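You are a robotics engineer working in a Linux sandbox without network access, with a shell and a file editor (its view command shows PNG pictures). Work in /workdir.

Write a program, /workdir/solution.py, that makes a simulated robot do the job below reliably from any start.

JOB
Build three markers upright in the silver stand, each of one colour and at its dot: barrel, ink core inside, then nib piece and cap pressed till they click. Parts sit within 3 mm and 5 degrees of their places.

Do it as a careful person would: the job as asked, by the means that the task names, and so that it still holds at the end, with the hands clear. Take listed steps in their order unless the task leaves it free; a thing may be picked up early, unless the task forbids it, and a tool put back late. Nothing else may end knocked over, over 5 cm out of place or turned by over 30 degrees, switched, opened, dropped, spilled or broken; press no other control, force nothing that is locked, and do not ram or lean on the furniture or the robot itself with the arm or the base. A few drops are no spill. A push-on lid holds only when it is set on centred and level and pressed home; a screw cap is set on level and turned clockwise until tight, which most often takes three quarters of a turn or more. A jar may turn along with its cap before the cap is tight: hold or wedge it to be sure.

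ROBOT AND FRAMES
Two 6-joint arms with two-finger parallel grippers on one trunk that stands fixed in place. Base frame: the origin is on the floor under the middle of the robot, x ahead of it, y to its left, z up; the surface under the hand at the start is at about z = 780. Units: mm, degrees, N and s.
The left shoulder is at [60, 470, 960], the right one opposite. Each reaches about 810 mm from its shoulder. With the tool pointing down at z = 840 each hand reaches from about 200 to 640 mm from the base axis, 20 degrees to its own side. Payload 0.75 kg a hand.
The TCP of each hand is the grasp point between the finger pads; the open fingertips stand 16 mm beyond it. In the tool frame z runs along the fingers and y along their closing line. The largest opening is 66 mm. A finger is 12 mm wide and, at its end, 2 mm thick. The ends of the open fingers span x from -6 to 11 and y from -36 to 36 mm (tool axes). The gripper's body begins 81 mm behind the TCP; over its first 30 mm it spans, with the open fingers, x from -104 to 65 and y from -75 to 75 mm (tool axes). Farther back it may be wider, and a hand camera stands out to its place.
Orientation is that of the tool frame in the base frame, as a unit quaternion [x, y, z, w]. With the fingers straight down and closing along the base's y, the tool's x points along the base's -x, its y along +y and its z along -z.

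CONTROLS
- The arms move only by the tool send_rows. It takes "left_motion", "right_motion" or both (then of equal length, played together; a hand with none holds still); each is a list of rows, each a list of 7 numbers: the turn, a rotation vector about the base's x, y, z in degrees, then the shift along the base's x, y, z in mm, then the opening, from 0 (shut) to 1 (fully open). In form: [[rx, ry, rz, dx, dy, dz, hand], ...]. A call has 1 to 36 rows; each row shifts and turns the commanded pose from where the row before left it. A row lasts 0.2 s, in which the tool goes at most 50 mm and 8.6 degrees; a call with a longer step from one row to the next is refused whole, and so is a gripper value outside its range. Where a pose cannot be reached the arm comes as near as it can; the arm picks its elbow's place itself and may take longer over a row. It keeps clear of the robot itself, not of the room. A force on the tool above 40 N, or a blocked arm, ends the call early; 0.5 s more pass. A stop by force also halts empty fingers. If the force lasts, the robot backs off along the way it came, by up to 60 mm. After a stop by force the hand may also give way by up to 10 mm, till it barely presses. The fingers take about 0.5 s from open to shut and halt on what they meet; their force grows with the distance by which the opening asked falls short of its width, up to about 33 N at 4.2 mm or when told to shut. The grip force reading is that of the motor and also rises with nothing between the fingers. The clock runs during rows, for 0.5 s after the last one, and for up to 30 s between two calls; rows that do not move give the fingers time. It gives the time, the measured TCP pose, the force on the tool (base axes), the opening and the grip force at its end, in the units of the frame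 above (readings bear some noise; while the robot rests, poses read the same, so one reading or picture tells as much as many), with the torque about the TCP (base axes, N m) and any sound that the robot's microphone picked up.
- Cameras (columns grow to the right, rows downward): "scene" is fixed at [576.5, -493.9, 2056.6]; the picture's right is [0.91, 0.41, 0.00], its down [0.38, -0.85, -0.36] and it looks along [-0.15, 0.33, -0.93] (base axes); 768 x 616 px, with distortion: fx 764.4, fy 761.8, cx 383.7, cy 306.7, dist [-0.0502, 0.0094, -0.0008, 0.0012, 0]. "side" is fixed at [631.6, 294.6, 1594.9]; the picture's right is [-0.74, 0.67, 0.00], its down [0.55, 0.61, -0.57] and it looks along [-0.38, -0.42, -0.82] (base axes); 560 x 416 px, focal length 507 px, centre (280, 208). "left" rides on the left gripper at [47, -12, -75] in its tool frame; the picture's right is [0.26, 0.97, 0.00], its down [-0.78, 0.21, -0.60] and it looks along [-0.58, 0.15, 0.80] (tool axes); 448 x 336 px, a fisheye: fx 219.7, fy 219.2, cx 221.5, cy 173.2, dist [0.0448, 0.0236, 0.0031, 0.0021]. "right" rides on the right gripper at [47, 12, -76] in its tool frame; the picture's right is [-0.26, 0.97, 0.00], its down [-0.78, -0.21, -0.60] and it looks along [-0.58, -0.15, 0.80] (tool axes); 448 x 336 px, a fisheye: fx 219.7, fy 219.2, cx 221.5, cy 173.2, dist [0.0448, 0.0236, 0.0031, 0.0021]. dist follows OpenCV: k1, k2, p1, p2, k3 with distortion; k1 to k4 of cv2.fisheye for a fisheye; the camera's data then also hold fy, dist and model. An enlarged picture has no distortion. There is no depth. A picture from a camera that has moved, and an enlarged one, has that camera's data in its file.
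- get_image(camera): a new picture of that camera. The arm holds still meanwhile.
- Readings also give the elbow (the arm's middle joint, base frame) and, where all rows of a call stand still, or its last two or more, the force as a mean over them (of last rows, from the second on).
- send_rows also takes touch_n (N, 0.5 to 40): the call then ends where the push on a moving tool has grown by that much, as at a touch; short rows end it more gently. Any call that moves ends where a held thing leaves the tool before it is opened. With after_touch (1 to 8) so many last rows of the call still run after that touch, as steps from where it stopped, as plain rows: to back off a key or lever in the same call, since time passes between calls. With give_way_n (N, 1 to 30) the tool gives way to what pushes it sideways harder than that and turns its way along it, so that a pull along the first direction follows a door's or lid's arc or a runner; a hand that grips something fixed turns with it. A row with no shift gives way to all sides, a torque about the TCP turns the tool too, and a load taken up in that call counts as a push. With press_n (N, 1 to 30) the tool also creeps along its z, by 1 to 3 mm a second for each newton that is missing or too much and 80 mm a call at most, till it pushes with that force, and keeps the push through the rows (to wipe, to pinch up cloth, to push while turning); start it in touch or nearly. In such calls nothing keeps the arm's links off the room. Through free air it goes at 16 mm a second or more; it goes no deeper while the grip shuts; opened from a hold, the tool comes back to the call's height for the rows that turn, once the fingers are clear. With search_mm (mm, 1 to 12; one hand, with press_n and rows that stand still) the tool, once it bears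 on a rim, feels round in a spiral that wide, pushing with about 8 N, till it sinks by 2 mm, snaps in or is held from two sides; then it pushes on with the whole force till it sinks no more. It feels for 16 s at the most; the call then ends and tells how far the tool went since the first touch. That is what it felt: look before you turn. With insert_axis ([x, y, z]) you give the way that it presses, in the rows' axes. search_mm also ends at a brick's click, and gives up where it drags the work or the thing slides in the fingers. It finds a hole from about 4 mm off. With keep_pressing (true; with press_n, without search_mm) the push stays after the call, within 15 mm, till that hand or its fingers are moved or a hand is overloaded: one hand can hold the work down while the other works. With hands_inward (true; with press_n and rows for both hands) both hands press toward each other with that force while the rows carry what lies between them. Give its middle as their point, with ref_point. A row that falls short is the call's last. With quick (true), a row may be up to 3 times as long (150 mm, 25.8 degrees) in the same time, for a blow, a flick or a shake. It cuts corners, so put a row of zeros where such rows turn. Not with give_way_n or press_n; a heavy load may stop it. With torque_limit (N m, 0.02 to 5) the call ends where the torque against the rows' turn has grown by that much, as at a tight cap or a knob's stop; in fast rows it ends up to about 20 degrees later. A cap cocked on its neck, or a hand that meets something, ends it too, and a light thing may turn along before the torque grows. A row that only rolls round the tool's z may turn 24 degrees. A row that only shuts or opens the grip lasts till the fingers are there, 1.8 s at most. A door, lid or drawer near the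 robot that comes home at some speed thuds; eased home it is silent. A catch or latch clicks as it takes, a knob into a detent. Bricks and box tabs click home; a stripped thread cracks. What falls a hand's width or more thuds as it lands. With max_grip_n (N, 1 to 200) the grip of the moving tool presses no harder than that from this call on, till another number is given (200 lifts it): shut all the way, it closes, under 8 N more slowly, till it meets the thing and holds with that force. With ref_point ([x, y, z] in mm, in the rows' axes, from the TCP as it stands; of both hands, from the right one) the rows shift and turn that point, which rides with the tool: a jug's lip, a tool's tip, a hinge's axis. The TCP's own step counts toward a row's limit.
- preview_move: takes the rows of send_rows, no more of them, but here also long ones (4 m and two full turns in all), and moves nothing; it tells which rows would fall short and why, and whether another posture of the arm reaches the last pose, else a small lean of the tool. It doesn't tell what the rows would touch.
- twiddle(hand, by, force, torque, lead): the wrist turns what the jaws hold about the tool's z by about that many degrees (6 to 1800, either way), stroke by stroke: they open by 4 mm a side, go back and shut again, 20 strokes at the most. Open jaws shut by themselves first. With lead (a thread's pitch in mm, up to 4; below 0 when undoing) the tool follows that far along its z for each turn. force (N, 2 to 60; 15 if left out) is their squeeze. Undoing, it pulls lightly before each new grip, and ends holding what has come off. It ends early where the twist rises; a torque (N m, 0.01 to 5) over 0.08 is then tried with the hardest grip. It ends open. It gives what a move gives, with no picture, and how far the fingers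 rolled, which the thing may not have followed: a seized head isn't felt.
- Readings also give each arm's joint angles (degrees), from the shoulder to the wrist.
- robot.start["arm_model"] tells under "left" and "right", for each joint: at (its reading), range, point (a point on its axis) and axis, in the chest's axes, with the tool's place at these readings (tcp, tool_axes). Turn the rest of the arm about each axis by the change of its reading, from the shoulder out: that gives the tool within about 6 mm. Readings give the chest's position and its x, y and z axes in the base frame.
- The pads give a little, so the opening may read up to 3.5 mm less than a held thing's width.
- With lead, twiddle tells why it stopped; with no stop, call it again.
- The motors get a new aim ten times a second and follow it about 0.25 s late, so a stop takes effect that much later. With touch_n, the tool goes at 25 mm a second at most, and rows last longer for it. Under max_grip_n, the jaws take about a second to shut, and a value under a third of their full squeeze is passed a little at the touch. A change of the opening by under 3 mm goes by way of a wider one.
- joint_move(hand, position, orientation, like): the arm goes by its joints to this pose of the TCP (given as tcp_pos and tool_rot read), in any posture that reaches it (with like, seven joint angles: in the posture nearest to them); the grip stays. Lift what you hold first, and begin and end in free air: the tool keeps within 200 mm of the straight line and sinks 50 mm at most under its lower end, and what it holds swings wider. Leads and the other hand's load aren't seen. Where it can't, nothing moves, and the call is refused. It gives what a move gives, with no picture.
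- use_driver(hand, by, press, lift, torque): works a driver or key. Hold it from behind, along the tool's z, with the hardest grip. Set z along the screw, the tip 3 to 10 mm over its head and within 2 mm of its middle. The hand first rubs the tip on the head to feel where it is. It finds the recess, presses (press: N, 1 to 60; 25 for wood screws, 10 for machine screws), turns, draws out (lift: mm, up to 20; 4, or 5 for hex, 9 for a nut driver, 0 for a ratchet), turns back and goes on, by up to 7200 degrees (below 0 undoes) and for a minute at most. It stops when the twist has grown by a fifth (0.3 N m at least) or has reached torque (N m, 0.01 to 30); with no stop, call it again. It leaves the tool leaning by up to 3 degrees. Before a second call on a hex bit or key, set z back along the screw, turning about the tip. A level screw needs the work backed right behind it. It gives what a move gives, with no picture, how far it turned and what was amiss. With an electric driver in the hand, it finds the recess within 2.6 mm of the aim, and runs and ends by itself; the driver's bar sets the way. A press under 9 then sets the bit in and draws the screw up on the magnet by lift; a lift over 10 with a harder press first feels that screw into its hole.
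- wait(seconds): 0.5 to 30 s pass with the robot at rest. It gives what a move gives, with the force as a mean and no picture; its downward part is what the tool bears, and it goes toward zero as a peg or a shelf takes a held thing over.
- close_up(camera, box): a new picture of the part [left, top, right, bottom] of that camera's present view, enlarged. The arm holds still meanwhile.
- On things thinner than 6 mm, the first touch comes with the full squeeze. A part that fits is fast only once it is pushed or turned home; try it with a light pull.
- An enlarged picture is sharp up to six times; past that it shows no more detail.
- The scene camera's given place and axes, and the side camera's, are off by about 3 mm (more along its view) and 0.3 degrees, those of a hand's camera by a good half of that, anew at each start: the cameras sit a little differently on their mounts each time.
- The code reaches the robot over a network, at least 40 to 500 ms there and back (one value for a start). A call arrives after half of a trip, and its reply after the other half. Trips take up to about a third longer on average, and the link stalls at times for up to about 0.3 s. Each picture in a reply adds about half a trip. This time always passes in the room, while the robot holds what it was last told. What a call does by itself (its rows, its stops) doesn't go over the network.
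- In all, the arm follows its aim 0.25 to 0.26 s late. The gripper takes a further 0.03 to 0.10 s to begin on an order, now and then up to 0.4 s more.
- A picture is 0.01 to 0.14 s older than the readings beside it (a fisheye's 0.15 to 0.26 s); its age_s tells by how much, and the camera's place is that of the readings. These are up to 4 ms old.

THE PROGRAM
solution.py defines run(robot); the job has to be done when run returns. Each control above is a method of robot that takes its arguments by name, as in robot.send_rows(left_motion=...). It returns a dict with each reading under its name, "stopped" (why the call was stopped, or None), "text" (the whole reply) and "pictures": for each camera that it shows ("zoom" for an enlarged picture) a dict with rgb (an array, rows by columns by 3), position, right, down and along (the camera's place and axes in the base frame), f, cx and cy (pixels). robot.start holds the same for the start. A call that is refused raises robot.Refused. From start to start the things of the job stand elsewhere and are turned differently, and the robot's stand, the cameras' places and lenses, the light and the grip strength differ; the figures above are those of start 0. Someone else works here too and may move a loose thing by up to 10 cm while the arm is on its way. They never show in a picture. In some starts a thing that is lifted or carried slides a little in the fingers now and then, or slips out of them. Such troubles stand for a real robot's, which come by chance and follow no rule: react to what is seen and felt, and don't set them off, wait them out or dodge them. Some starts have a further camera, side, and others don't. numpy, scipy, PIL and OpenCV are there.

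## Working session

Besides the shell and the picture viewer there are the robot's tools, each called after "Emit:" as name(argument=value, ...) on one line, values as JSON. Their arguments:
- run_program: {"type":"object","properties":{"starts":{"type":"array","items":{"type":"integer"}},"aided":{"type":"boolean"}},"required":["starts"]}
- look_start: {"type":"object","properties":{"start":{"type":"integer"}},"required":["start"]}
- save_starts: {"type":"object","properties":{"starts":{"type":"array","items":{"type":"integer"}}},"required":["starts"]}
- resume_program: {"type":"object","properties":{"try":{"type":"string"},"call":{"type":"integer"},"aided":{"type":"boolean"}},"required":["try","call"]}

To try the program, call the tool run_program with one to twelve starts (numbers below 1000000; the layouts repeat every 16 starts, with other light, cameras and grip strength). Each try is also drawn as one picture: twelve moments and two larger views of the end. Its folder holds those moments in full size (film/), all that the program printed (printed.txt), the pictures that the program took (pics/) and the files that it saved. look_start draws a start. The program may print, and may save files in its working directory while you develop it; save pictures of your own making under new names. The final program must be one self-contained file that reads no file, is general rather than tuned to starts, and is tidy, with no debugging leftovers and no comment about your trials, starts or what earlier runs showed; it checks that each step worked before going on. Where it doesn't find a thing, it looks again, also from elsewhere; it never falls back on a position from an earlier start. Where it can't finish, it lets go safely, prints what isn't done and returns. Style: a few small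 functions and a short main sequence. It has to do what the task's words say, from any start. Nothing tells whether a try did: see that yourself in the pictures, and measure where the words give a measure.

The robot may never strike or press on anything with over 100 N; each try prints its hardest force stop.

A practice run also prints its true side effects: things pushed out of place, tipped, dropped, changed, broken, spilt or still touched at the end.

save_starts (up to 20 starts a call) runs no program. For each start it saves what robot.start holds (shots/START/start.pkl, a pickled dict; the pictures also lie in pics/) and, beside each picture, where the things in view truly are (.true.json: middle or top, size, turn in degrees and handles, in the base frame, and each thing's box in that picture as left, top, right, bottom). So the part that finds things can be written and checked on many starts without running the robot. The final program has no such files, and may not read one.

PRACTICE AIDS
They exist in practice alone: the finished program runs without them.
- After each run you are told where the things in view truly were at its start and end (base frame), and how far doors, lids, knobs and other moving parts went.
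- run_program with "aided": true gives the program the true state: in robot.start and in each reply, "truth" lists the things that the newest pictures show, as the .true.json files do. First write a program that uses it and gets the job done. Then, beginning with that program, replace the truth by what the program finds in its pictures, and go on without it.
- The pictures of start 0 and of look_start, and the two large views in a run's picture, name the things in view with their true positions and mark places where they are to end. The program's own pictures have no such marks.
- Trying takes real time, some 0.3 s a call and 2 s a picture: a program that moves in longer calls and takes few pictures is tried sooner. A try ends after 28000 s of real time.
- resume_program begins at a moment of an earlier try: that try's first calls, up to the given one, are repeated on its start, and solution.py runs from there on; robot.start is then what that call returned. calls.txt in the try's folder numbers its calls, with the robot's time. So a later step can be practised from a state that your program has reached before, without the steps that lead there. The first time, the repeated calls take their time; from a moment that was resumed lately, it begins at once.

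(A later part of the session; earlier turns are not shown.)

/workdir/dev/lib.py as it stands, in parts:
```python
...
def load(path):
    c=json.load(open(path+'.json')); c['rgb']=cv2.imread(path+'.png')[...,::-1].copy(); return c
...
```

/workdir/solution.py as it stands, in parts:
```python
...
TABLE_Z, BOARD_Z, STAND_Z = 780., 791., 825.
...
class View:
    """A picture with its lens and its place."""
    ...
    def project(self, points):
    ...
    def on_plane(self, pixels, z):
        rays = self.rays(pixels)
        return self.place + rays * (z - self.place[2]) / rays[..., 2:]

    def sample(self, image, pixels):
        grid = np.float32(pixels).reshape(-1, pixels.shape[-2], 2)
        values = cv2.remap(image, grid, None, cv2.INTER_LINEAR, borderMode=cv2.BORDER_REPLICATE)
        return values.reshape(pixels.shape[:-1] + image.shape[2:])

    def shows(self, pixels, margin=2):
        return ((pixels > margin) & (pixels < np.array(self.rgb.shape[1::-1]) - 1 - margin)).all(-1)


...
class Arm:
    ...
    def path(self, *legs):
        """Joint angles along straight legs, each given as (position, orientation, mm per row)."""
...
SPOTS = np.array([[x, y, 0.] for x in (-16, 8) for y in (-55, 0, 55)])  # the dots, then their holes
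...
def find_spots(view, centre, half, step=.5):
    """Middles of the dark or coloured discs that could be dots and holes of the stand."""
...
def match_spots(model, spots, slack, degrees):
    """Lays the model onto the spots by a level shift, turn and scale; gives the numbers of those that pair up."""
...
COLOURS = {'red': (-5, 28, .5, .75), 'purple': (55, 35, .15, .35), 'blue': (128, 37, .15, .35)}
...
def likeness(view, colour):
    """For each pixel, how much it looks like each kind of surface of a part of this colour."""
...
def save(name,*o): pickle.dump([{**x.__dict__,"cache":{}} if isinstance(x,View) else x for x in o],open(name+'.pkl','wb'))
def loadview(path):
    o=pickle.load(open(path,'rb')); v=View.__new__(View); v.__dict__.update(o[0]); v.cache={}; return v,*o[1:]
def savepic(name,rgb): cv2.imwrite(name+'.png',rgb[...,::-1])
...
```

Emit:
run_program(starts=[0,1,2,3,4,5,6,7,8,9,10,11], aided=true)

```text
start 0: the program ran to its end; ended at 17 s after 11 calls; force stops 0; side effects: none; picture: runs/023_start0/film.png
truly, at the start (base frame, mm): red marker barrel middle [505.0, 20.0, 841.0], turned -90.0 degrees; red ink core middle [505.0, -372.0, 830.0], turned -90.0 degrees; purple marker barrel middle [505.0, 72.0, 841.0], turned -90.0 degrees; purple ink core middle [505.0, -268.0, 830.0], turned -90.0 degrees; blue marker barrel middle [505.0, -32.0, 841.0], turned -90.0 degrees; blue ink core middle [505.0, -320.0, 830.0], turned -90.0 degrees; red nib piece middle [428.0, 149.0, 786.0], turned -151.0 degrees; red marker cap middle [397.0, -227.0, 808.0], turned -134.0 degrees; purple nib piece middle [387.0, -55.0, 809.0], turned -56.0 degrees; purple marker cap middle [371.0, -313.0, 808.0], turned 104.0 degrees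; blue nib piece middle [393.0, -6.0, 809.0], turned 152.0 degrees; blue marker cap middle [416.0, -443.0, 798.0], turned 62.0 degrees; marker stand middle [465.0, -150.0, 808.0], turned -90.0 degrees; marker parts board middle [450.0, -150.0, 796.0], turned -90.0 degrees; light green marker middle [676.0, -246.0, 790.0], turned 157.0 degrees
truly, at the end (base frame, mm): red marker barrel middle [505.0, 20.0, 841.0], turned -90.0 degrees; red ink core middle [505.0, -372.0, 830.0], turned -90.0 degrees; purple marker barrel middle [505.0, 72.0, 841.0], turned -90.0 degrees; purple ink core middle [505.0, -268.0, 830.0], turned -90.0 degrees; blue marker barrel middle [505.0, -32.0, 841.0], turned -90.0 degrees; blue ink core middle [505.0, -320.0, 830.0], turned -90.0 degrees; red nib piece middle [428.0, 149.0, 786.0], turned -151.0 degrees; red marker cap middle [397.0, -227.0, 808.0], turned -134.0 degrees; purple nib piece middle [387.0, -55.0, 809.0], turned -56.0 degrees; purple marker cap middle [371.0, -313.0, 808.0], turned 104.0 degrees; blue nib piece middle [393.0, -6.0, 809.0], turned 152.0 degrees; blue marker cap middle [416.0, -443.0, 798.0], turned 62.0 degrees; spray button middle [630.0, 425.0, 892.0], slid to -0.0 (shut 0.0, open 6.0); gift box lid middle [625.0, 590.0, 816.0], turned -84.0 degrees
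truly, parts that move: spray button slides from 0 (shut) to 6 (open) mm: -0 at the start, -0 to -0 on the way, -0 at the end
9 [0 1 2 3 4 5] [2 4 6 3 5 7]
[ 470.56 -148.15  825.  ]
[174.68 390.42 375.94 603.43] (614, 768, 3) 1.6905843647187841
[251.01 262.15 437.9  450.16] (614, 768, 3) 1.9429735234215888

start 1: the program ran to its end; ended at 15 s after 11 calls; force stops 0; side effects: none; picture: runs/023_start1/film.png
truly, at the start (base frame, mm): red marker barrel middle [505.0, 20.0, 841.0], turned -90.0 degrees; red ink core middle [505.0, -372.0, 830.0], turned -90.0 degrees; purple marker barrel middle [505.0, 72.0, 841.0], turned -90.0 degrees; purple ink core middle [505.0, -268.0, 830.0], turned -90.0 degrees; blue marker barrel middle [505.0, -32.0, 841.0], turned -90.0 degrees; blue ink core middle [505.0, -320.0, 830.0], turned -90.0 degrees; red nib piece middle [364.0, 36.0, 809.0], turned 110.0 degrees; red marker cap middle [338.0, -257.0, 798.0], turned -112.0 degrees; purple nib piece middle [339.0, -21.0, 798.0], turned 135.0 degrees; purple marker cap middle [343.0, -290.0, 798.0], turned -20.0 degrees; blue nib piece middle [405.0, 20.0, 812.0], turned -90.0 degrees; blue marker cap middle [444.0, -394.0, 808.0], turned -4.0 degrees; marker stand middle [465.0, -150.0, 808.0], turned -90.0 degrees; marker parts board middle [450.0, -150.0, 796.0], turned -90.0 degrees
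truly, at the end (base frame, mm): red marker barrel middle [505.0, 20.0, 841.0], turned -90.0 degrees; red ink core middle [505.0, -372.0, 830.0], turned -90.0 degrees; purple marker barrel middle [505.0, 72.0, 841.0], turned -90.0 degrees; purple ink core middle [505.0, -268.0, 830.0], turned -90.0 degrees; blue marker barrel middle [505.0, -32.0, 841.0], turned -90.0 degrees; blue ink core middle [505.0, -320.0, 830.0], turned -90.0 degrees; red nib piece middle [364.0, 36.0, 809.0], turned 110.0 degrees; red marker cap middle [338.0, -257.0, 798.0], turned -112.0 degrees; purple nib piece middle [339.0, -21.0, 798.0], turned 135.0 degrees; purple marker cap middle [343.0, -290.0, 798.0], turned -20.0 degrees; blue nib piece middle [405.0, 20.0, 812.0], turned -90.0 degrees; blue marker cap middle [444.0, -394.0, 808.0], turned -4.0 degrees; gift box lid middle [625.0, 590.0, 816.0], turned -84.0 degrees; spray button middle [630.0, 425.0, 892.0], slid to -0.0 (shut 0.0, open 6.0)
truly, parts that move: spray button slides from 0 (shut) to 6 (open) mm: -0 at the start, -0 to -0 on the way, -0 at the end
8 [0 1 2 3 4 5] [0 2 4 1 3 5]
[ 470.81 -151.4   825.  ]
[101.06 176.2  347.76 390.33] (614, 768, 3) 2.147324306898775
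[271.32 242.92 522.47 471.98] (614, 768, 3) 2.0192349022136256

start 2: the program ran to its end; ended at 16 s after 11 calls; force stops 0; side effects: none; picture: runs/023_start2/film.png
truly, at the start (base frame, mm): red marker barrel middle [455.0, 70.0, 841.0], turned -90.0 degrees; red ink core middle [455.0, -322.0, 830.0], turned -90.0 degrees; purple marker barrel middle [455.0, 122.0, 841.0], turned -90.0 degrees; purple ink core middle [455.0, -218.0, 830.0], turned -90.0 degrees; blue marker barrel middle [455.0, 18.0, 841.0], turned -90.0 degrees; blue ink core middle [455.0, -270.0, 830.0], turned -90.0 degrees; red nib piece middle [317.0, 96.0, 809.0], turned 65.0 degrees; red marker cap middle [325.0, -214.0, 808.0], turned -105.0 degrees; purple nib piece middle [293.0, 39.0, 798.0], turned 17.0 degrees; purple marker cap middle [358.0, -287.0, 808.0], turned -170.0 degrees; blue nib piece middle [355.0, 70.0, 812.0], turned -90.0 degrees; blue marker cap middle [319.0, -414.0, 798.0], turned 36.0 degrees; marker stand middle [415.0, -100.0, 808.0], turned -90.0 degrees; marker parts board middle [400.0, -100.0, 796.0], turned -90.0 degrees; dark green fine tip cap middle [609.0, 122.0, 787.0], turned 54.0 degrees; dark green marker middle [671.0, 78.0, 787.0], turned -126.0 degrees
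truly, at the end (base frame, mm): red marker barrel middle [455.0, 70.0, 841.0], turned -90.0 degrees; red ink core middle [455.0, -322.0, 830.0], turned -90.0 degrees; purple marker barrel middle [455.0, 122.0, 841.0], turned -90.0 degrees; purple ink core middle [455.0, -218.0, 830.0], turned -90.0 degrees; blue marker barrel middle [455.0, 18.0, 841.0], turned -90.0 degrees; blue ink core middle [455.0, -270.0, 830.0], turned -90.0 degrees; red nib piece middle [317.0, 96.0, 809.0], turned 65.0 degrees; red marker cap middle [325.0, -214.0, 808.0], turned -105.0 degrees; purple nib piece middle [293.0, 39.0, 798.0], turned 17.0 degrees; purple marker cap middle [358.0, -287.0, 808.0], turned -170.0 degrees; blue nib piece middle [355.0, 70.0, 812.0], turned -90.0 degrees; blue marker cap middle [319.0, -414.0, 798.0], turned 36.0 degrees; spray button middle [580.0, 475.0, 892.0], slid to -0.0 (shut 0.0, open 6.0); stamp cleaner spray middle [580.0, 475.0, 830.0], turned -90.0 degrees; dotted embossing plate middle [575.0, -675.0, 783.0], turned -88.0 degrees; green card strip middle [590.0, -510.0, 780.0]
truly, parts that move: spray button slides from 0 (shut) to 6 (open) mm: -0 at the start, -0 to -0 on the way, -0 at the end
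11 [0 1 2 3 4 5] [2 4 6 3 5 7]
[410.26 -96.76 825.  ]
[339.85 375.58 506.82 563.95] (614, 768, 3) 1.958211030434111
[322.05 231.23 478.66 399.23] (614, 768, 3) 2.2077089448478295

start 3: the program ran to its end; ended at 17 s after 11 calls; force stops 0; side effects: none; picture: runs/023_start3/film.png
truly, at the start (base frame, mm): red marker barrel middle [505.0, 170.0, 841.0], turned -90.0 degrees; red ink core middle [505.0, -222.0, 830.0], turned -90.0 degrees; purple marker barrel middle [505.0, 222.0, 841.0], turned -90.0 degrees; purple ink core middle [505.0, -118.0, 830.0], turned -90.0 degrees; blue marker barrel middle [505.0, 118.0, 841.0], turned -90.0 degrees; blue ink core middle [505.0, -170.0, 830.0], turned -90.0 degrees; red nib piece middle [435.0, 306.0, 786.0], turned 23.0 degrees; red marker cap middle [328.0, -133.0, 798.0], turned 1.0 degrees; purple nib piece middle [364.0, 109.0, 809.0], turned -105.0 degrees; purple marker cap middle [332.0, -179.0, 787.0], turned 91.0 degrees; blue nib piece middle [445.0, 196.0, 809.0], turned -68.0 degrees; blue marker cap middle [320.0, -202.0, 798.0], turned 91.0 degrees; marker stand middle [465.0, 0.0, 808.0], turned -90.0 degrees; marker parts board middle [450.0, 0.0, 796.0], turned -90.0 degrees; dark green fine tip cap middle [659.0, 222.0, 787.0], turned 54.0 degrees; dark green marker middle [722.0, 178.0, 787.0], turned -126.0 degrees
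truly, at the end (base frame, mm): red marker barrel middle [505.0, 170.0, 841.0], turned -90.0 degrees; red ink core middle [505.0, -222.0, 830.0], turned -90.0 degrees; purple marker barrel middle [505.0, 222.0, 841.0], turned -90.0 degrees; purple ink core middle [505.0, -118.0, 830.0], turned -90.0 degrees; blue marker barrel middle [505.0, 118.0, 841.0], turned -90.0 degrees; blue ink core middle [505.0, -170.0, 830.0], turned -90.0 degrees; red nib piece middle [435.0, 306.0, 786.0], turned 23.0 degrees; red marker cap middle [328.0, -133.0, 798.0], turned 1.0 degrees; purple nib piece middle [364.0, 109.0, 809.0], turned -105.0 degrees; purple marker cap middle [332.0, -179.0, 787.0], turned 91.0 degrees; blue nib piece middle [445.0, 196.0, 809.0], turned -68.0 degrees; blue marker cap middle [320.0, -202.0, 798.0], turned 91.0 degrees; spray button middle [630.0, 575.0, 892.0], slid to -0.0 (shut 0.0, open 6.0); stamp cleaner spray middle [630.0, 575.0, 830.0], turned -90.0 degrees
truly, parts that move: spray button slides from 0 (shut) to 6 (open) mm: -0 at the start, -0 to -0 on the way, -0 at the end
10 [0 1 2 3 4 5] [3 5 7 4 6 8]
[463.8    0.21 825.  ]
[188.88 346.27 403.56 565.84] (614, 768, 3) 1.6513963929685718
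[295.34 231.27 503.   438.26] (614, 768, 3) 1.7637927098394341

start 4: the program ran to its end; ended at 19 s after 11 calls; force stops 0; side effects: none; picture: runs/023_start4/film.png
truly, at the start (base frame, mm): red marker barrel middle [505.0, 120.0, 841.0], turned -90.0 degrees; red ink core middle [505.0, -272.0, 830.0], turned -90.0 degrees; purple marker barrel middle [505.0, 172.0, 841.0], turned -90.0 degrees; purple ink core middle [505.0, -168.0, 830.0], turned -90.0 degrees; blue marker barrel middle [505.0, 68.0, 841.0], turned -90.0 degrees; blue ink core middle [505.0, -220.0, 830.0], turned -90.0 degrees; red nib piece middle [364.0, 195.0, 809.0], turned -16.0 degrees; red marker cap middle [388.0, -114.0, 808.0], turned 32.0 degrees; purple nib piece middle [356.0, -8.0, 809.0], turned -166.0 degrees; purple marker cap middle [428.0, -193.0, 808.0], turned -51.0 degrees; blue nib piece middle [434.0, 112.0, 809.0], turned -122.0 degrees; blue marker cap middle [404.0, -330.0, 798.0], turned -131.0 degrees; marker stand middle [465.0, -50.0, 808.0], turned -90.0 degrees; marker parts board middle [450.0, -50.0, 796.0], turned -90.0 degrees; light green marker middle [676.0, -146.0, 790.0], turned 157.0 degrees; white card panel middle [648.0, -345.0, 780.0]
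truly, at the end (base frame, mm): red marker barrel middle [505.0, 120.0, 841.0], turned -90.0 degrees; red ink core middle [505.0, -272.0, 830.0], turned -90.0 degrees; purple marker barrel middle [505.0, 172.0, 841.0], turned -90.0 degrees; purple ink core middle [505.0, -168.0, 830.0], turned -90.0 degrees; blue marker barrel middle [505.0, 68.0, 841.0], turned -90.0 degrees; blue ink core middle [505.0, -220.0, 830.0], turned -90.0 degrees; red nib piece middle [364.0, 195.0, 809.0], turned -16.0 degrees; red marker cap middle [388.0, -114.0, 808.0], turned 32.0 degrees; purple nib piece middle [356.0, -8.0, 809.0], turned -166.0 degrees; purple marker cap middle [428.0, -193.0, 808.0], turned -51.0 degrees; blue nib piece middle [434.0, 112.0, 809.0], turned -122.0 degrees; blue marker cap middle [404.0, -330.0, 798.0], turned -131.0 degrees; spray button middle [630.0, 525.0, 892.0], slid to -0.0 (shut 0.0, open 6.0); gift box lid middle [625.0, 690.0, 816.0], turned -84.0 degrees; stamp cleaner spray middle [630.0, 525.0, 830.0], turned -90.0 degrees
truly, parts that move: spray button slides from 0 (shut) to 6 (open) mm: -0 at the start, -0 to -0 on the way, -0 at the end
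8 [0 1 2 3 4 5] [0 2 4 1 3 5]
[473.06 -47.72 825.  ]
[ 30.39 284.22 300.16 541.49] (614, 768, 3) 1.940971856224307
[231.97 210.6  503.05 456.26] (614, 768, 3) 2.0519658480025296

start 5: the program ran to its end; ended at 17 s after 11 calls; force stops 0; side effects: none; picture: runs/023_start5/film.png
truly, at the start (base frame, mm): red marker barrel middle [455.0, 170.0, 841.0], turned -90.0 degrees; red ink core middle [455.0, -222.0, 830.0], turned -90.0 degrees; purple marker barrel middle [455.0, 222.0, 841.0], turned -90.0 degrees; purple ink core middle [455.0, -118.0, 830.0], turned -90.0 degrees; blue marker barrel middle [455.0, 118.0, 841.0], turned -90.0 degrees; blue ink core middle [455.0, -170.0, 830.0], turned -90.0 degrees; red nib piece middle [291.0, 283.0, 798.0], turned -52.0 degrees; red marker cap middle [278.0, -94.0, 798.0], turned 149.0 degrees; purple nib piece middle [305.0, 126.0, 809.0], turned 77.0 degrees; purple marker cap middle [395.0, -190.0, 808.0], turned -163.0 degrees; blue nib piece middle [268.0, 152.0, 798.0], turned -128.0 degrees; blue marker cap middle [283.0, -262.0, 798.0], turned 13.0 degrees; marker stand middle [415.0, 0.0, 808.0], turned -90.0 degrees; marker parts board middle [400.0, 0.0, 796.0], turned -90.0 degrees; dark green fine tip cap middle [609.0, 222.0, 787.0], turned 54.0 degrees; stamp scrubber middle [575.0, 440.0, 786.0], turned -88.0 degrees
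truly, at the end (base frame, mm): red marker barrel middle [455.0, 170.0, 841.0], turned -90.0 degrees; red ink core middle [455.0, -222.0, 830.0], turned -90.0 degrees; purple marker barrel middle [455.0, 222.0, 841.0], turned -90.0 degrees; purple ink core middle [455.0, -118.0, 830.0], turned -90.0 degrees; blue marker barrel middle [455.0, 118.0, 841.0], turned -90.0 degrees; blue ink core middle [455.0, -170.0, 830.0], turned -90.0 degrees; red nib piece middle [291.0, 283.0, 798.0], turned -52.0 degrees; red marker cap middle [278.0, -94.0, 798.0], turned 149.0 degrees; purple nib piece middle [305.0, 126.0, 809.0], turned 77.0 degrees; purple marker cap middle [395.0, -190.0, 808.0], turned -163.0 degrees; blue nib piece middle [268.0, 152.0, 798.0], turned -128.0 degrees; blue marker cap middle [283.0, -262.0, 798.0], turned 13.0 degrees; spray button middle [580.0, 575.0, 892.0], slid to -0.0 (shut 0.0, open 6.0); stamp cleaner spray middle [580.0, 575.0, 830.0], turned -90.0 degrees; dotted embossing plate middle [575.0, -575.0, 783.0], turned -88.0 degrees
truly, parts that move: spray button slides from 0 (shut) to 6 (open) mm: -0 at the start, -0 to -0 on the way, -0 at the end
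9 [0 1 2 3 4 5] [1 3 5 2 4 6]
[414.52  -0.27 825.  ]
[ 62.37 147.6  299.13 361.81] (614, 768, 3) 1.9979255263976767
[214.9  224.52 458.33 451.69] (614, 768, 3) 1.8990768592469665

start 6: the program ran to its end; ended at 18 s after 11 calls; force stops 0; side effects: none; picture: runs/023_start6/film.png
truly, at the start (base frame, mm): red marker barrel middle [455.0, 120.0, 841.0], turned -90.0 degrees; red ink core middle [455.0, -272.0, 830.0], turned -90.0 degrees; purple marker barrel middle [455.0, 172.0, 841.0], turned -90.0 degrees; purple ink core middle [455.0, -168.0, 830.0], turned -90.0 degrees; blue marker barrel middle [455.0, 68.0, 841.0], turned -90.0 degrees; blue ink core middle [455.0, -220.0, 830.0], turned -90.0 degrees; red nib piece middle [325.0, 191.0, 809.0], turned -70.0 degrees; red marker cap middle [285.0, -95.0, 798.0], turned -159.0 degrees; purple nib piece middle [341.0, 90.0, 809.0], turned -56.0 degrees; purple marker cap middle [360.0, -198.0, 808.0], turned 143.0 degrees; blue nib piece middle [279.0, 156.0, 798.0], turned 20.0 degrees; blue marker cap middle [335.0, -256.0, 808.0], turned -36.0 degrees; marker stand middle [415.0, -50.0, 808.0], turned -90.0 degrees; marker parts board middle [400.0, -50.0, 796.0], turned -90.0 degrees; light green marker middle [626.0, -146.0, 790.0], turned 157.0 degrees; white card panel middle [598.0, -345.0, 780.0]
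truly, at the end (base frame, mm): red marker barrel middle [455.0, 120.0, 841.0], turned -90.0 degrees; red ink core middle [455.0, -272.0, 830.0], turned -90.0 degrees; purple marker barrel middle [455.0, 172.0, 841.0], turned -90.0 degrees; purple ink core middle [455.0, -168.0, 830.0], turned -90.0 degrees; blue marker barrel middle [455.0, 68.0, 841.0], turned -90.0 degrees; blue ink core middle [455.0, -220.0, 830.0], turned -90.0 degrees; red nib piece middle [325.0, 191.0, 809.0], turned -70.0 degrees; red marker cap middle [285.0, -95.0, 798.0], turned -159.0 degrees; purple nib piece middle [341.0, 90.0, 809.0], turned -56.0 degrees; purple marker cap middle [360.0, -198.0, 808.0], turned 143.0 degrees; blue nib piece middle [279.0, 156.0, 798.0], turned 20.0 degrees; blue marker cap middle [335.0, -256.0, 808.0], turned -36.0 degrees; spray button middle [580.0, 525.0, 892.0], slid to -0.0 (shut 0.0, open 6.0); stamp cleaner spray middle [580.0, 525.0, 830.0], turned -90.0 degrees; gift box lid middle [575.0, 690.0, 816.0], turned -84.0 degrees; gift box middle [575.0, 690.0, 800.0], turned -84.0 degrees
truly, parts that move: spray button slides from 0 (shut) to 6 (open) mm: -0 at the start, -0 to -0 on the way, -0 at the end
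13 [0 1 2 3 4 5] [ 5  7  9  6  8 10]
[413.73 -51.28 825.  ]
[300.54 420.44 456.23 605.05] (614, 768, 3) 1.9929276443615456
[312.75 266.85 460.38 433.43] (614, 768, 3) 2.2333877360690138

start 7: the program ran to its end; ended at 18 s after 11 calls; force stops 0; side effects: none; picture: runs/023_start7/film.png
truly, at the start (base frame, mm): red marker barrel middle [455.0, 220.0, 841.0], turned -90.0 degrees; red ink core middle [455.0, -172.0, 830.0], turned -90.0 degrees; purple marker barrel middle [455.0, 272.0, 841.0], turned -90.0 degrees; purple ink core middle [455.0, -68.0, 830.0], turned -90.0 degrees; blue marker barrel middle [455.0, 168.0, 841.0], turned -90.0 degrees; blue ink core middle [455.0, -120.0, 830.0], turned -90.0 degrees; red nib piece middle [279.0, 254.0, 798.0], turned 50.0 degrees; red marker cap middle [338.0, -64.0, 808.0], turned 7.0 degrees; purple nib piece middle [337.0, 87.0, 809.0], turned -116.0 degrees; purple marker cap middle [275.0, -89.0, 798.0], turned 52.0 degrees; blue nib piece middle [367.0, 199.0, 809.0], turned 61.0 degrees; blue marker cap middle [274.0, -231.0, 798.0], turned -159.0 degrees; marker stand middle [415.0, 50.0, 808.0], turned -90.0 degrees; marker parts board middle [400.0, 50.0, 796.0], turned -90.0 degrees; dark green fine tip cap middle [609.0, 272.0, 787.0], turned 54.0 degrees; light green marker middle [626.0, -46.0, 790.0], turned 157.0 degrees
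truly, at the end (base frame, mm): red marker barrel middle [455.0, 220.0, 841.0], turned -90.0 degrees; red ink core middle [455.0, -172.0, 830.0], turned -90.0 degrees; purple marker barrel middle [455.0, 272.0, 841.0], turned -90.0 degrees; purple ink core middle [455.0, -68.0, 830.0], turned -90.0 degrees; blue marker barrel middle [455.0, 168.0, 841.0], turned -90.0 degrees; blue ink core middle [455.0, -120.0, 830.0], turned -90.0 degrees; red nib piece middle [279.0, 254.0, 798.0], turned 50.0 degrees; red marker cap middle [338.0, -64.0, 808.0], turned 7.0 degrees; purple nib piece middle [337.0, 87.0, 809.0], turned -116.0 degrees; purple marker cap middle [275.0, -89.0, 798.0], turned 52.0 degrees; blue nib piece middle [367.0, 199.0, 809.0], turned 61.0 degrees; blue marker cap middle [274.0, -231.0, 798.0], turned -159.0 degrees; stamp cleaner spray middle [580.0, 625.0, 830.0], turned -90.0 degrees; dotted embossing plate middle [575.0, -525.0, 783.0], turned -88.0 degrees; stamp scrubber middle [575.0, 490.0, 786.0], turned -88.0 degrees; gift box lid middle [575.0, 790.0, 816.0], turned -84.0 degrees
11 [0 1 2 3 4 5] [2 4 7 3 5 8]
[409.53  49.12 825.  ]
[142.9  342.13 379.71 579.17] (614, 768, 3) 1.6558598258314974
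[286.62 247.22 513.63 462.98] (614, 768, 3) 1.8565732871681881

start 8: the program ran to its end; ended at 16 s after 11 calls; force stops 0; side effects: none; picture: runs/023_start8/film.png
truly, at the start (base frame, mm): red marker barrel middle [555.0, 220.0, 841.0], turned -90.0 degrees; red ink core middle [555.0, -172.0, 830.0], turned -90.0 degrees; purple marker barrel middle [555.0, 272.0, 841.0], turned -90.0 degrees; purple ink core middle [555.0, -68.0, 830.0], turned -90.0 degrees; blue marker barrel middle [555.0, 168.0, 841.0], turned -90.0 degrees; blue ink core middle [555.0, -120.0, 830.0], turned -90.0 degrees; red nib piece middle [373.0, 236.0, 798.0], turned 166.0 degrees; red marker cap middle [408.0, -3.0, 808.0], turned 79.0 degrees; purple nib piece middle [464.0, 121.0, 809.0], turned 158.0 degrees; purple marker cap middle [385.0, -141.0, 798.0], turned -102.0 degrees; blue nib piece middle [416.0, 190.0, 809.0], turned -155.0 degrees; blue marker cap middle [446.0, -181.0, 808.0], turned -143.0 degrees; marker stand middle [515.0, 50.0, 808.0], turned -90.0 degrees; marker parts board middle [500.0, 50.0, 796.0], turned -90.0 degrees
truly, at the end (base frame, mm): red marker barrel middle [555.0, 220.0, 841.0], turned -90.0 degrees; red ink core middle [555.0, -172.0, 830.0], turned -90.0 degrees; purple marker barrel middle [555.0, 272.0, 841.0], turned -90.0 degrees; purple ink core middle [555.0, -68.0, 830.0], turned -90.0 degrees; blue marker barrel middle [555.0, 168.0, 841.0], turned -90.0 degrees; blue ink core middle [555.0, -120.0, 830.0], turned -90.0 degrees; red nib piece middle [373.0, 236.0, 798.0], turned 166.0 degrees; red marker cap middle [408.0, -3.0, 808.0], turned 79.0 degrees; purple nib piece middle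 [464.0, 121.0, 809.0], turned 158.0 degrees; purple marker cap middle [385.0, -141.0, 798.0], turned -102.0 degrees; blue nib piece middle [416.0, 190.0, 809.0], turned -155.0 degrees; blue marker cap middle [446.0, -181.0, 808.0], turned -143.0 degrees
8 [0 1 2 3 4 5] [0 2 4 1 3 5]
[512.11  55.7  825.  ]
[303.79 408.53 494.77 616.  ] (614, 768, 3) 2.194034472081742
[298.05 212.95 481.42 422.4 ] (614, 768, 3) 2.202704097430075

start 9: the program ran to its end; ended at 15 s after 11 calls; force stops 0; side effects: none; picture: runs/023_start9/film.png
truly, at the start (base frame, mm): red marker barrel middle [405.0, 170.0, 841.0], turned -90.0 degrees; red ink core middle [405.0, -222.0, 830.0], turned -90.0 degrees; purple marker barrel middle [405.0, 222.0, 841.0], turned -90.0 degrees; purple ink core middle [405.0, -118.0, 830.0], turned -90.0 degrees; blue marker barrel middle [405.0, 118.0, 841.0], turned -90.0 degrees; blue ink core middle [405.0, -170.0, 830.0], turned -90.0 degrees; red nib piece middle [329.0, 235.0, 809.0], turned -21.0 degrees; red marker cap middle [275.0, -117.0, 808.0], turned -132.0 degrees; purple nib piece middle [327.0, 141.0, 809.0], turned -22.0 degrees; purple marker cap middle [341.0, -140.0, 808.0], turned -57.0 degrees; blue nib piece middle [347.0, 179.0, 809.0], turned 144.0 degrees; blue marker cap middle [242.0, -266.0, 798.0], turned 104.0 degrees; marker stand middle [365.0, 0.0, 808.0], turned -90.0 degrees; dark green fine tip cap middle [559.0, 222.0, 787.0], turned 54.0 degrees; marker parts board middle [350.0, 0.0, 796.0], turned -90.0 degrees; dark green marker middle [622.0, 178.0, 787.0], turned -126.0 degrees
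truly, at the end (base frame, mm): red marker barrel middle [405.0, 170.0, 841.0], turned -90.0 degrees; red ink core middle [405.0, -222.0, 830.0], turned -90.0 degrees; purple marker barrel middle [405.0, 222.0, 841.0], turned -90.0 degrees; purple ink core middle [405.0, -118.0, 830.0], turned -90.0 degrees; blue marker barrel middle [405.0, 118.0, 841.0], turned -90.0 degrees; blue ink core middle [405.0, -170.0, 830.0], turned -90.0 degrees; red nib piece middle [329.0, 235.0, 809.0], turned -21.0 degrees; red marker cap middle [275.0, -117.0, 808.0], turned -132.0 degrees; purple nib piece middle [327.0, 141.0, 809.0], turned -22.0 degrees; purple marker cap middle [341.0, -140.0, 808.0], turned -57.0 degrees; blue nib piece middle [347.0, 179.0, 809.0], turned 144.0 degrees; blue marker cap middle [242.0, -266.0, 798.0], turned 104.0 degrees; spray button middle [530.0, 575.0, 892.0], slid to -0.0 (shut 0.0, open 6.0); stamp cleaner spray middle [530.0, 575.0, 830.0], turned -90.0 degrees; gift box lid middle [525.0, 740.0, 816.0], turned -84.0 degrees; dotted embossing plate middle [525.0, -575.0, 783.0], turned -88.0 degrees
truly, parts that move: spray button slides from 0 (shut) to 6 (open) mm: -0 at the start, -0 to -0 on the way, -0 at the end
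8 [0 1 2 3 4 5] [1 3 5 2 4 6]
[365.4    6.68 825.  ]
[487.55 352.69 757.84 612.87] (614, 768, 3) 2.000554815801154
[268.79 290.11 543.03 533.78] (614, 768, 3) 2.1738792720816686

start 10: the program ran to its end; ended at 21 s after 11 calls; force stops 0; side effects: none; picture: runs/023_start10/film.png
truly, at the start (base frame, mm): red marker barrel middle [405.0, 120.0, 841.0], turned -90.0 degrees; red ink core middle [405.0, -272.0, 830.0], turned -90.0 degrees; purple marker barrel middle [405.0, 172.0, 841.0], turned -90.0 degrees; purple ink core middle [405.0, -168.0, 830.0], turned -90.0 degrees; blue marker barrel middle [405.0, 68.0, 841.0], turned -90.0 degrees; blue ink core middle [405.0, -220.0, 830.0], turned -90.0 degrees; red nib piece middle [251.0, 144.0, 809.0], turned 28.0 degrees; red marker cap middle [240.0, -174.0, 798.0], turned 5.0 degrees; purple nib piece middle [348.0, 69.0, 809.0], turned -144.0 degrees; purple marker cap middle [304.0, -192.0, 808.0], turned 165.0 degrees; blue nib piece middle [218.0, 123.0, 798.0], turned 170.0 degrees; blue marker cap middle [333.0, -315.0, 798.0], turned 167.0 degrees; marker stand middle [365.0, -50.0, 808.0], turned -90.0 degrees; marker parts board middle [350.0, -50.0, 796.0], turned -90.0 degrees; light green marker middle [576.0, -146.0, 790.0], turned 157.0 degrees; white card panel middle [548.0, -345.0, 780.0]
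truly, at the end (base frame, mm): red marker barrel middle [405.0, 120.0, 841.0], turned -90.0 degrees; red ink core middle [405.0, -272.0, 830.0], turned -90.0 degrees; purple marker barrel middle [405.0, 172.0, 841.0], turned -90.0 degrees; purple ink core middle [405.0, -168.0, 830.0], turned -90.0 degrees; blue marker barrel middle [405.0, 68.0, 841.0], turned -90.0 degrees; blue ink core middle [405.0, -220.0, 830.0], turned -90.0 degrees; red nib piece middle [251.0, 144.0, 809.0], turned 28.0 degrees; red marker cap middle [240.0, -174.0, 798.0], turned 5.0 degrees; purple nib piece middle [348.0, 69.0, 809.0], turned -144.0 degrees; purple marker cap middle [304.0, -192.0, 808.0], turned 165.0 degrees; blue nib piece middle [218.0, 123.0, 798.0], turned 170.0 degrees; blue marker cap middle [333.0, -315.0, 798.0], turned 167.0 degrees; stamp cleaner spray middle [530.0, 525.0, 830.0], turned -90.0 degrees; gift box lid middle [525.0, 690.0, 816.0], turned -84.0 degrees; dotted embossing plate middle [525.0, -625.0, 783.0], turned -88.0 degrees; gift box middle [525.0, 690.0, 800.0], turned -84.0 degrees
6 [0 1 2 3 4 5] [0 2 4 1 3 5]
[360.67 -51.27 825.  ]
[405.3  431.85 699.93 616.  ] (614, 768, 3) 2.064423076923077
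[292.23 278.13 556.58 538.1 ] (614, 768, 3) 1.879059829059829

start 11: the program ran to its end; ended at 17 s after 11 calls; force stops 0; side effects: none; picture: runs/023_start11/film.png
truly, at the start (base frame, mm): red marker barrel middle [455.0, 20.0, 841.0], turned -90.0 degrees; red ink core middle [455.0, -372.0, 830.0], turned -90.0 degrees; purple marker barrel middle [455.0, 72.0, 841.0], turned -90.0 degrees; purple ink core middle [455.0, -268.0, 830.0], turned -90.0 degrees; blue marker barrel middle [455.0, -32.0, 841.0], turned -90.0 degrees; blue ink core middle [455.0, -320.0, 830.0], turned -90.0 degrees; red nib piece middle [302.0, 75.0, 809.0], turned -53.0 degrees; red marker cap middle [316.0, -226.0, 808.0], turned 148.0 degrees; purple nib piece middle [307.0, -121.0, 809.0], turned 82.0 degrees; purple marker cap middle [282.0, -296.0, 787.0], turned -90.0 degrees; blue nib piece middle [321.0, 41.0, 809.0], turned -147.0 degrees; blue marker cap middle [366.0, -420.0, 787.0], turned -5.0 degrees; marker stand middle [415.0, -150.0, 808.0], turned -90.0 degrees; marker parts board middle [400.0, -150.0, 796.0], turned -90.0 degrees; dark green fine tip cap middle [609.0, 72.0, 787.0], turned 54.0 degrees; light green marker middle [626.0, -246.0, 790.0], turned 157.0 degrees
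truly, at the end (base frame, mm): red marker barrel middle [455.0, 20.0, 841.0], turned -90.0 degrees; red ink core middle [455.0, -372.0, 830.0], turned -90.0 degrees; purple marker barrel middle [455.0, 72.0, 841.0], turned -90.0 degrees; purple ink core middle [455.0, -268.0, 830.0], turned -90.0 degrees; blue marker barrel middle [455.0, -32.0, 841.0], turned -90.0 degrees; blue ink core middle [455.0, -320.0, 830.0], turned -90.0 degrees; red nib piece middle [302.0, 75.0, 809.0], turned -53.0 degrees; red marker cap middle [316.0, -226.0, 808.0], turned 148.0 degrees; purple nib piece middle [307.0, -121.0, 809.0], turned 82.0 degrees; purple marker cap middle [282.0, -296.0, 787.0], turned -90.0 degrees; blue nib piece middle [321.0, 41.0, 809.0], turned -147.0 degrees; blue marker cap middle [366.0, -420.0, 787.0], turned -5.0 degrees; spray button middle [580.0, 425.0, 892.0], slid to -0.0 (shut 0.0, open 6.0); gift box middle [575.0, 590.0, 800.0], turned -84.0 degrees; green card strip middle [590.0, -560.0, 780.0]; stamp cleaner spray middle [580.0, 425.0, 830.0], turned -90.0 degrees
truly, parts that move: spray button slides from 0 (shut) to 6 (open) mm: -0 at the start, -0 to -0 on the way, -0 at the end
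10 [0 1 2 3 4 5] [2 4 7 3 5 8]
[ 419.13 -151.81  825.  ]
[475.43 331.1  729.74 584.03] (614, 768, 3) 1.686608834380297
[320.91 224.22 572.21 467.56] (614, 768, 3) 1.7836274803071093
```

Emit:
run_program(starts=[12,15], aided=true)

```text
start 12: the program ran to its end; ended at 14 s after 11 calls; force stops 0; side effects: none; picture: runs/024_start12/film.png
truly, at the start (base frame, mm): red marker barrel middle [555.0, 120.0, 841.0], turned -90.0 degrees; red ink core middle [555.0, -272.0, 830.0], turned -90.0 degrees; purple marker barrel middle [555.0, 172.0, 841.0], turned -90.0 degrees; purple ink core middle [555.0, -168.0, 830.0], turned -90.0 degrees; blue marker barrel middle [555.0, 68.0, 841.0], turned -90.0 degrees; blue ink core middle [555.0, -220.0, 830.0], turned -90.0 degrees; red nib piece middle [487.0, 198.0, 809.0], turned 107.0 degrees; red marker cap middle [421.0, -101.0, 808.0], turned -116.0 degrees; purple nib piece middle [452.0, -23.0, 809.0], turned -173.0 degrees; purple marker cap middle [372.0, -189.0, 798.0], turned 136.0 degrees; blue nib piece middle [392.0, 84.0, 798.0], turned 81.0 degrees; blue marker cap middle [387.0, -308.0, 787.0], turned -56.0 degrees; marker stand middle [515.0, -50.0, 808.0], turned -90.0 degrees; marker parts board middle [500.0, -50.0, 796.0], turned -90.0 degrees; gift box lid middle [675.0, 690.0, 816.0], turned -84.0 degrees; spray button middle [680.0, 525.0, 892.0], slid to -0.0 (shut 0.0, open 6.0)
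truly, at the end (base frame, mm): red marker barrel middle [555.0, 120.0, 841.0], turned -90.0 degrees; red ink core middle [555.0, -272.0, 830.0], turned -90.0 degrees; purple marker barrel middle [555.0, 172.0, 841.0], turned -90.0 degrees; purple ink core middle [555.0, -168.0, 830.0], turned -90.0 degrees; blue marker barrel middle [555.0, 68.0, 841.0], turned -90.0 degrees; blue ink core middle [555.0, -220.0, 830.0], turned -90.0 degrees; red nib piece middle [487.0, 198.0, 809.0], turned 107.0 degrees; red marker cap middle [421.0, -101.0, 808.0], turned -116.0 degrees; purple nib piece middle [452.0, -23.0, 809.0], turned -173.0 degrees; purple marker cap middle [372.0, -189.0, 798.0], turned 136.0 degrees; blue nib piece middle [392.0, 84.0, 798.0], turned 81.0 degrees; blue marker cap middle [387.0, -308.0, 787.0], turned -56.0 degrees; spray button middle [680.0, 525.0, 892.0], slid to -0.0 (shut 0.0, open 6.0)
truly, parts that move: spray button slides from 0 (shut) to 6 (open) mm: -0 at the start, -0 to -0 on the way, -0 at the end
8 [0 1 2 3 4 5] [1 4 6 2 5 7]
[521.41 -46.71 825.  ]
[372.7  444.13 534.63 616.  ] (614, 768, 3) 1.5582038921621137
[326.38 334.61 475.71 493.68] (614, 768, 3) 1.732547759328691

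start 15: the program ran to its end; ended at 18 s after 11 calls; force stops 0; side effects: none; picture: runs/024_start15/film.png
truly, at the start (base frame, mm): red marker barrel middle [505.0, 70.0, 841.0], turned -90.0 degrees; red ink core middle [505.0, -322.0, 830.0], turned -90.0 degrees; purple marker barrel middle [505.0, 122.0, 841.0], turned -90.0 degrees; purple ink core middle [505.0, -218.0, 830.0], turned -90.0 degrees; blue marker barrel middle [505.0, 18.0, 841.0], turned -90.0 degrees; blue ink core middle [505.0, -270.0, 830.0], turned -90.0 degrees; red nib piece middle [417.0, 161.0, 790.0], turned 58.0 degrees; red marker cap middle [381.0, -175.0, 808.0], turned -32.0 degrees; purple nib piece middle [434.0, 52.0, 809.0], turned 38.0 degrees; purple marker cap middle [328.0, -267.0, 798.0], turned -97.0 degrees; blue nib piece middle [393.0, 92.0, 809.0], turned 94.0 degrees; blue marker cap middle [391.0, -383.0, 798.0], turned -166.0 degrees; marker stand middle [465.0, -100.0, 808.0], turned -90.0 degrees; marker parts board middle [450.0, -100.0, 796.0], turned -90.0 degrees; light green marker middle [676.0, -196.0, 790.0], turned 157.0 degrees; dark green fine tip cap middle [659.0, 122.0, 787.0], turned 54.0 degrees
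truly, at the end (base frame, mm): red marker barrel middle [505.0, 70.0, 841.0], turned -90.0 degrees; red ink core middle [505.0, -322.0, 830.0], turned -90.0 degrees; purple marker barrel middle [505.0, 122.0, 841.0], turned -90.0 degrees; purple ink core middle [505.0, -218.0, 830.0], turned -90.0 degrees; blue marker barrel middle [505.0, 18.0, 841.0], turned -90.0 degrees; blue ink core middle [505.0, -270.0, 830.0], turned -90.0 degrees; red nib piece middle [417.0, 161.0, 790.0], turned 58.0 degrees; red marker cap middle [381.0, -175.0, 808.0], turned -32.0 degrees; purple nib piece middle [434.0, 52.0, 809.0], turned 38.0 degrees; purple marker cap middle [328.0, -267.0, 798.0], turned -97.0 degrees; blue nib piece middle [393.0, 92.0, 809.0], turned 94.0 degrees; blue marker cap middle [391.0, -383.0, 798.0], turned -166.0 degrees; spray button middle [630.0, 475.0, 892.0], slid to -0.0 (shut 0.0, open 6.0); gift box lid middle [625.0, 640.0, 816.0], turned -84.0 degrees
truly, parts that move: spray button slides from 0 (shut) to 6 (open) mm: -0 at the start, -0 to -0 on the way, -0 at the end
7 [0 1 2 3 4 5] [1 3 5 2 4 6]
[460.46 -99.88 825.  ]
[279.74 399.31 455.   597.02] (614, 768, 3) 1.8096423721140786
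[318.08 250.7  486.35 435.03] (614, 768, 3) 1.957295910668477
```

```bash
cd /workdir
cat > dev/m1.py <<'E'
import sys; sys.path.insert(0,'/workdir')
from solution import *
import glob
def mosaic(d):
    v,=loadview(d+'/scene.pkl')
    spots=find_spots(v,np.array([430,0,STAND_Z]),330,1.); k,s=match_spots(SPOTS,spots,.08,90); C=spots[s].mean(0)-SPOTS[k].mean(0)
    f=2*(v.place[2]-790)
    m=View(dict(rgb=np.zeros((900,1600,3),np.uint8),position=v.place,right=[0,-1,0],down=[-1,0,0],along=[0,0,-1],f=f,cx=0,cy=0))
    m.lens[:2,2]=-m.project(np.r_[C[:2]+[215,400],790])
    P=m.on_plane(np.dstack(np.meshgrid(np.arange(1600),np.arange(900))),790)
    for i in range(6):
        w,=loadview(d+'/t%d.pkl'%i); px=w.project(P); ok=w.shows(px); m.rgb[ok]=w.sample(w.rgb,px)[ok]
    return m,C
if __name__=='__main__':
    for d in glob.glob('runs/02[34]_start*'):
        m,C=mosaic(d); n=d.split('start')[1]; save('pics/mos'+n,m,C); savepic('pics/mos'+n,m.rgb)
E
python3 dev/m1.py; ls pics | head -40
```

```text
mos0.pkl
mos0.png
mos1.pkl
mos1.png
mos10.pkl
mos10.png
mos11.pkl
mos11.png
mos12.pkl
mos12.png
mos15.pkl
mos15.png
mos2.pkl
mos2.png
mos3.pkl
mos3.png
mos4.pkl
mos4.png
mos5.pkl
mos5.png
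mos6.pkl
mos6.png
mos7.pkl
mos7.png
mos8.pkl
mos8.png
mos9.pkl
mos9.png
```

View /workdir/pics/mos3.png

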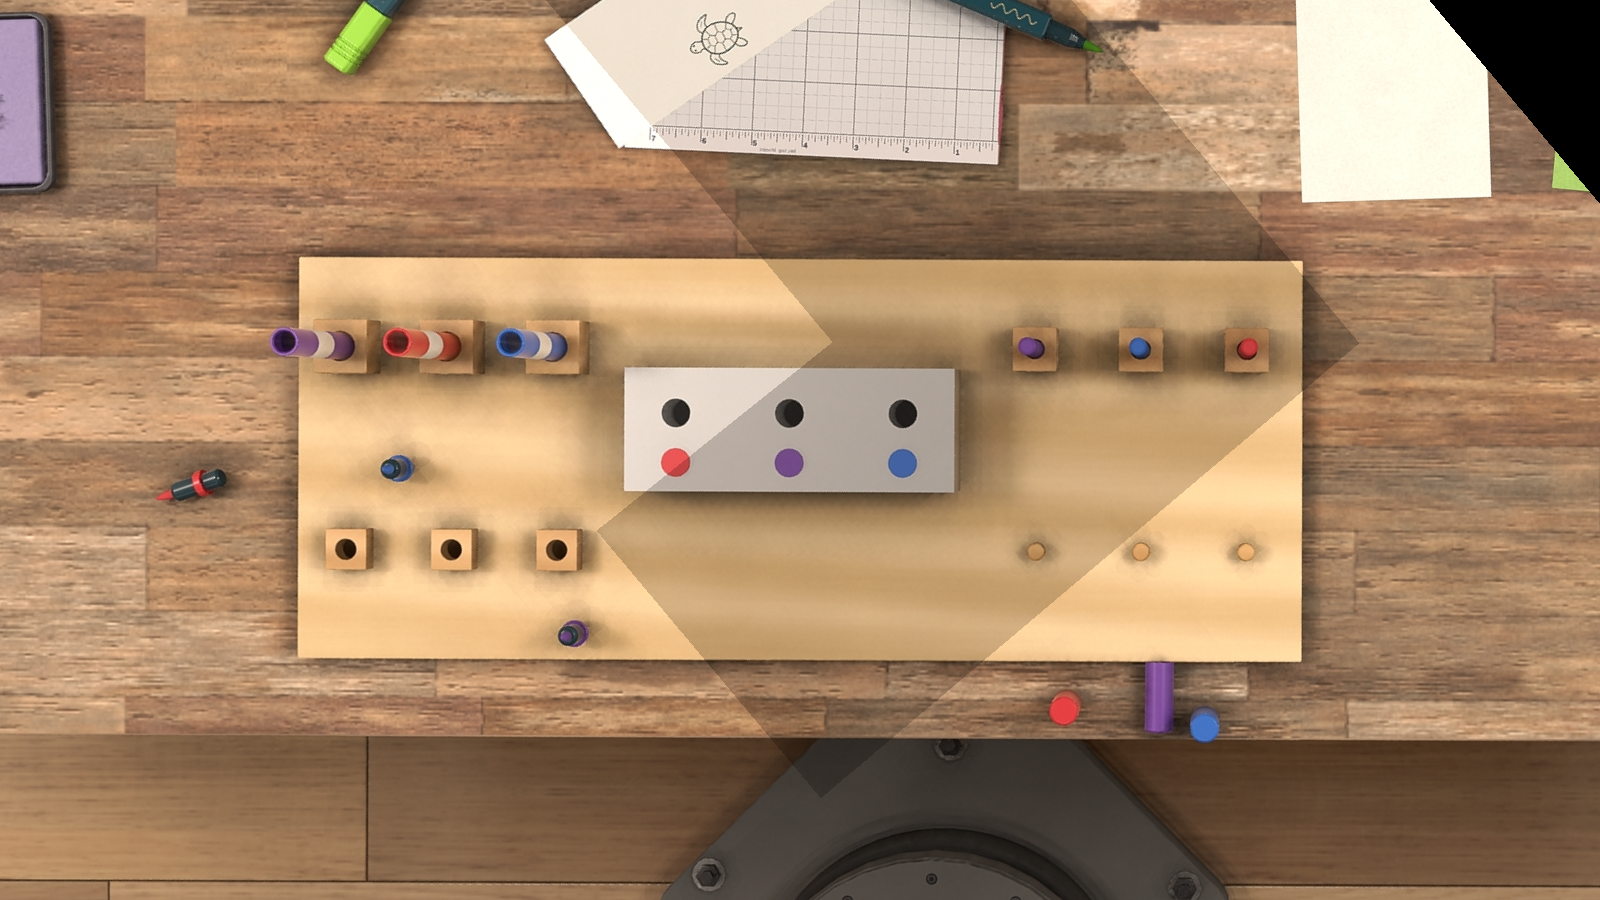

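View /workdir/pics/mos10.png

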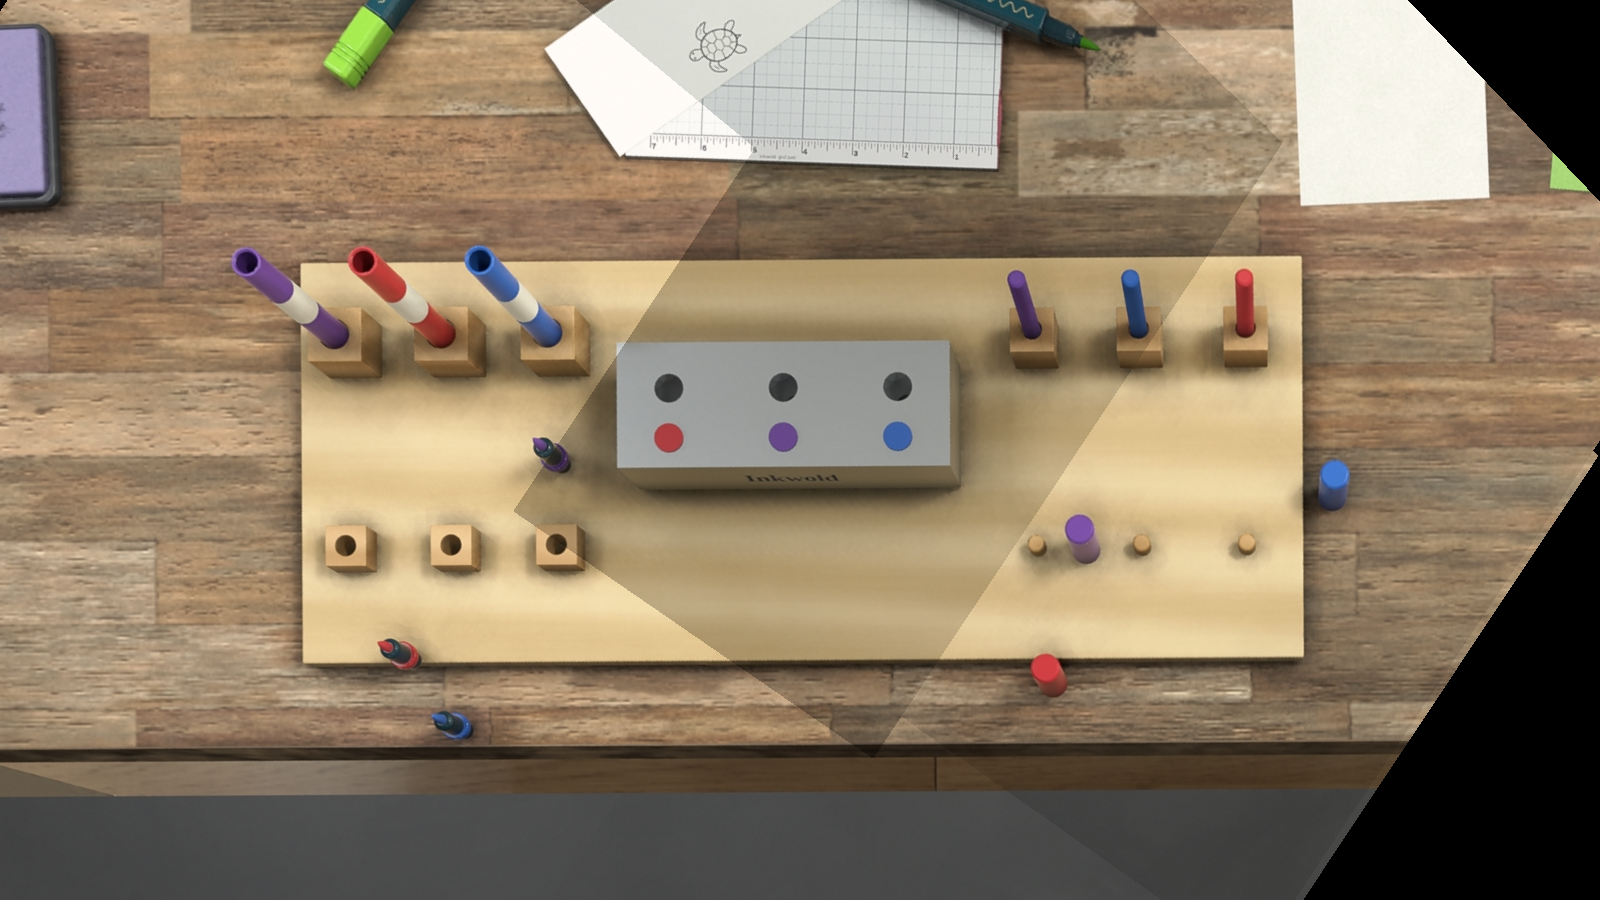

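```bash
cd /workdir; cat > dev/m2.py <<'E'
import sys; sys.path.insert(0,'/workdir')
from solution import *
import json
def tru(n):
    t=json.load(open(f'shots/{n}/pics/000_scene.true.json')); t=t if isinstance(t,list) else t['things']
    return {x['name']:x for x in t}
NAMES={'barrel':'marker barrel','core':'ink core','nib':'nib piece','cap':'marker cap'}
if __name__=='__main__':
  rows=[]
  for n in (0,1,2,3,4,5,6,7,8,9,10,11,12,15):
    m,C=loadview(f'pics/mos{n}.pkl'); T=tru(n); off=C-np.r_[T['marker stand']['centre'][:2],825]; row=[]
    for k in ('nib','cap'):
      for c in COLOURS:
        t=T.get(c+' '+NAMES[k])
        if t is None: row.append(np.zeros((100,200,3),np.uint8)); continue
        u=np.int32(m.project(np.array(t['centre'])+off)); L=likeness(m,c)
        a=m.rgb[u[1]-50:u[1]+50,u[0]-50:u[0]+50]; b=np.uint8(255*L[u[1]-50:u[1]+50,u[0]-50:u[0]+50]*[1,1,0])
        row.append(np.hstack([a,b]))
    rows.append(np.hstack(row))
  savepic('view/a',np.vstack(rows))
E
python3 dev/m2.py
```

```text
(no output)
```

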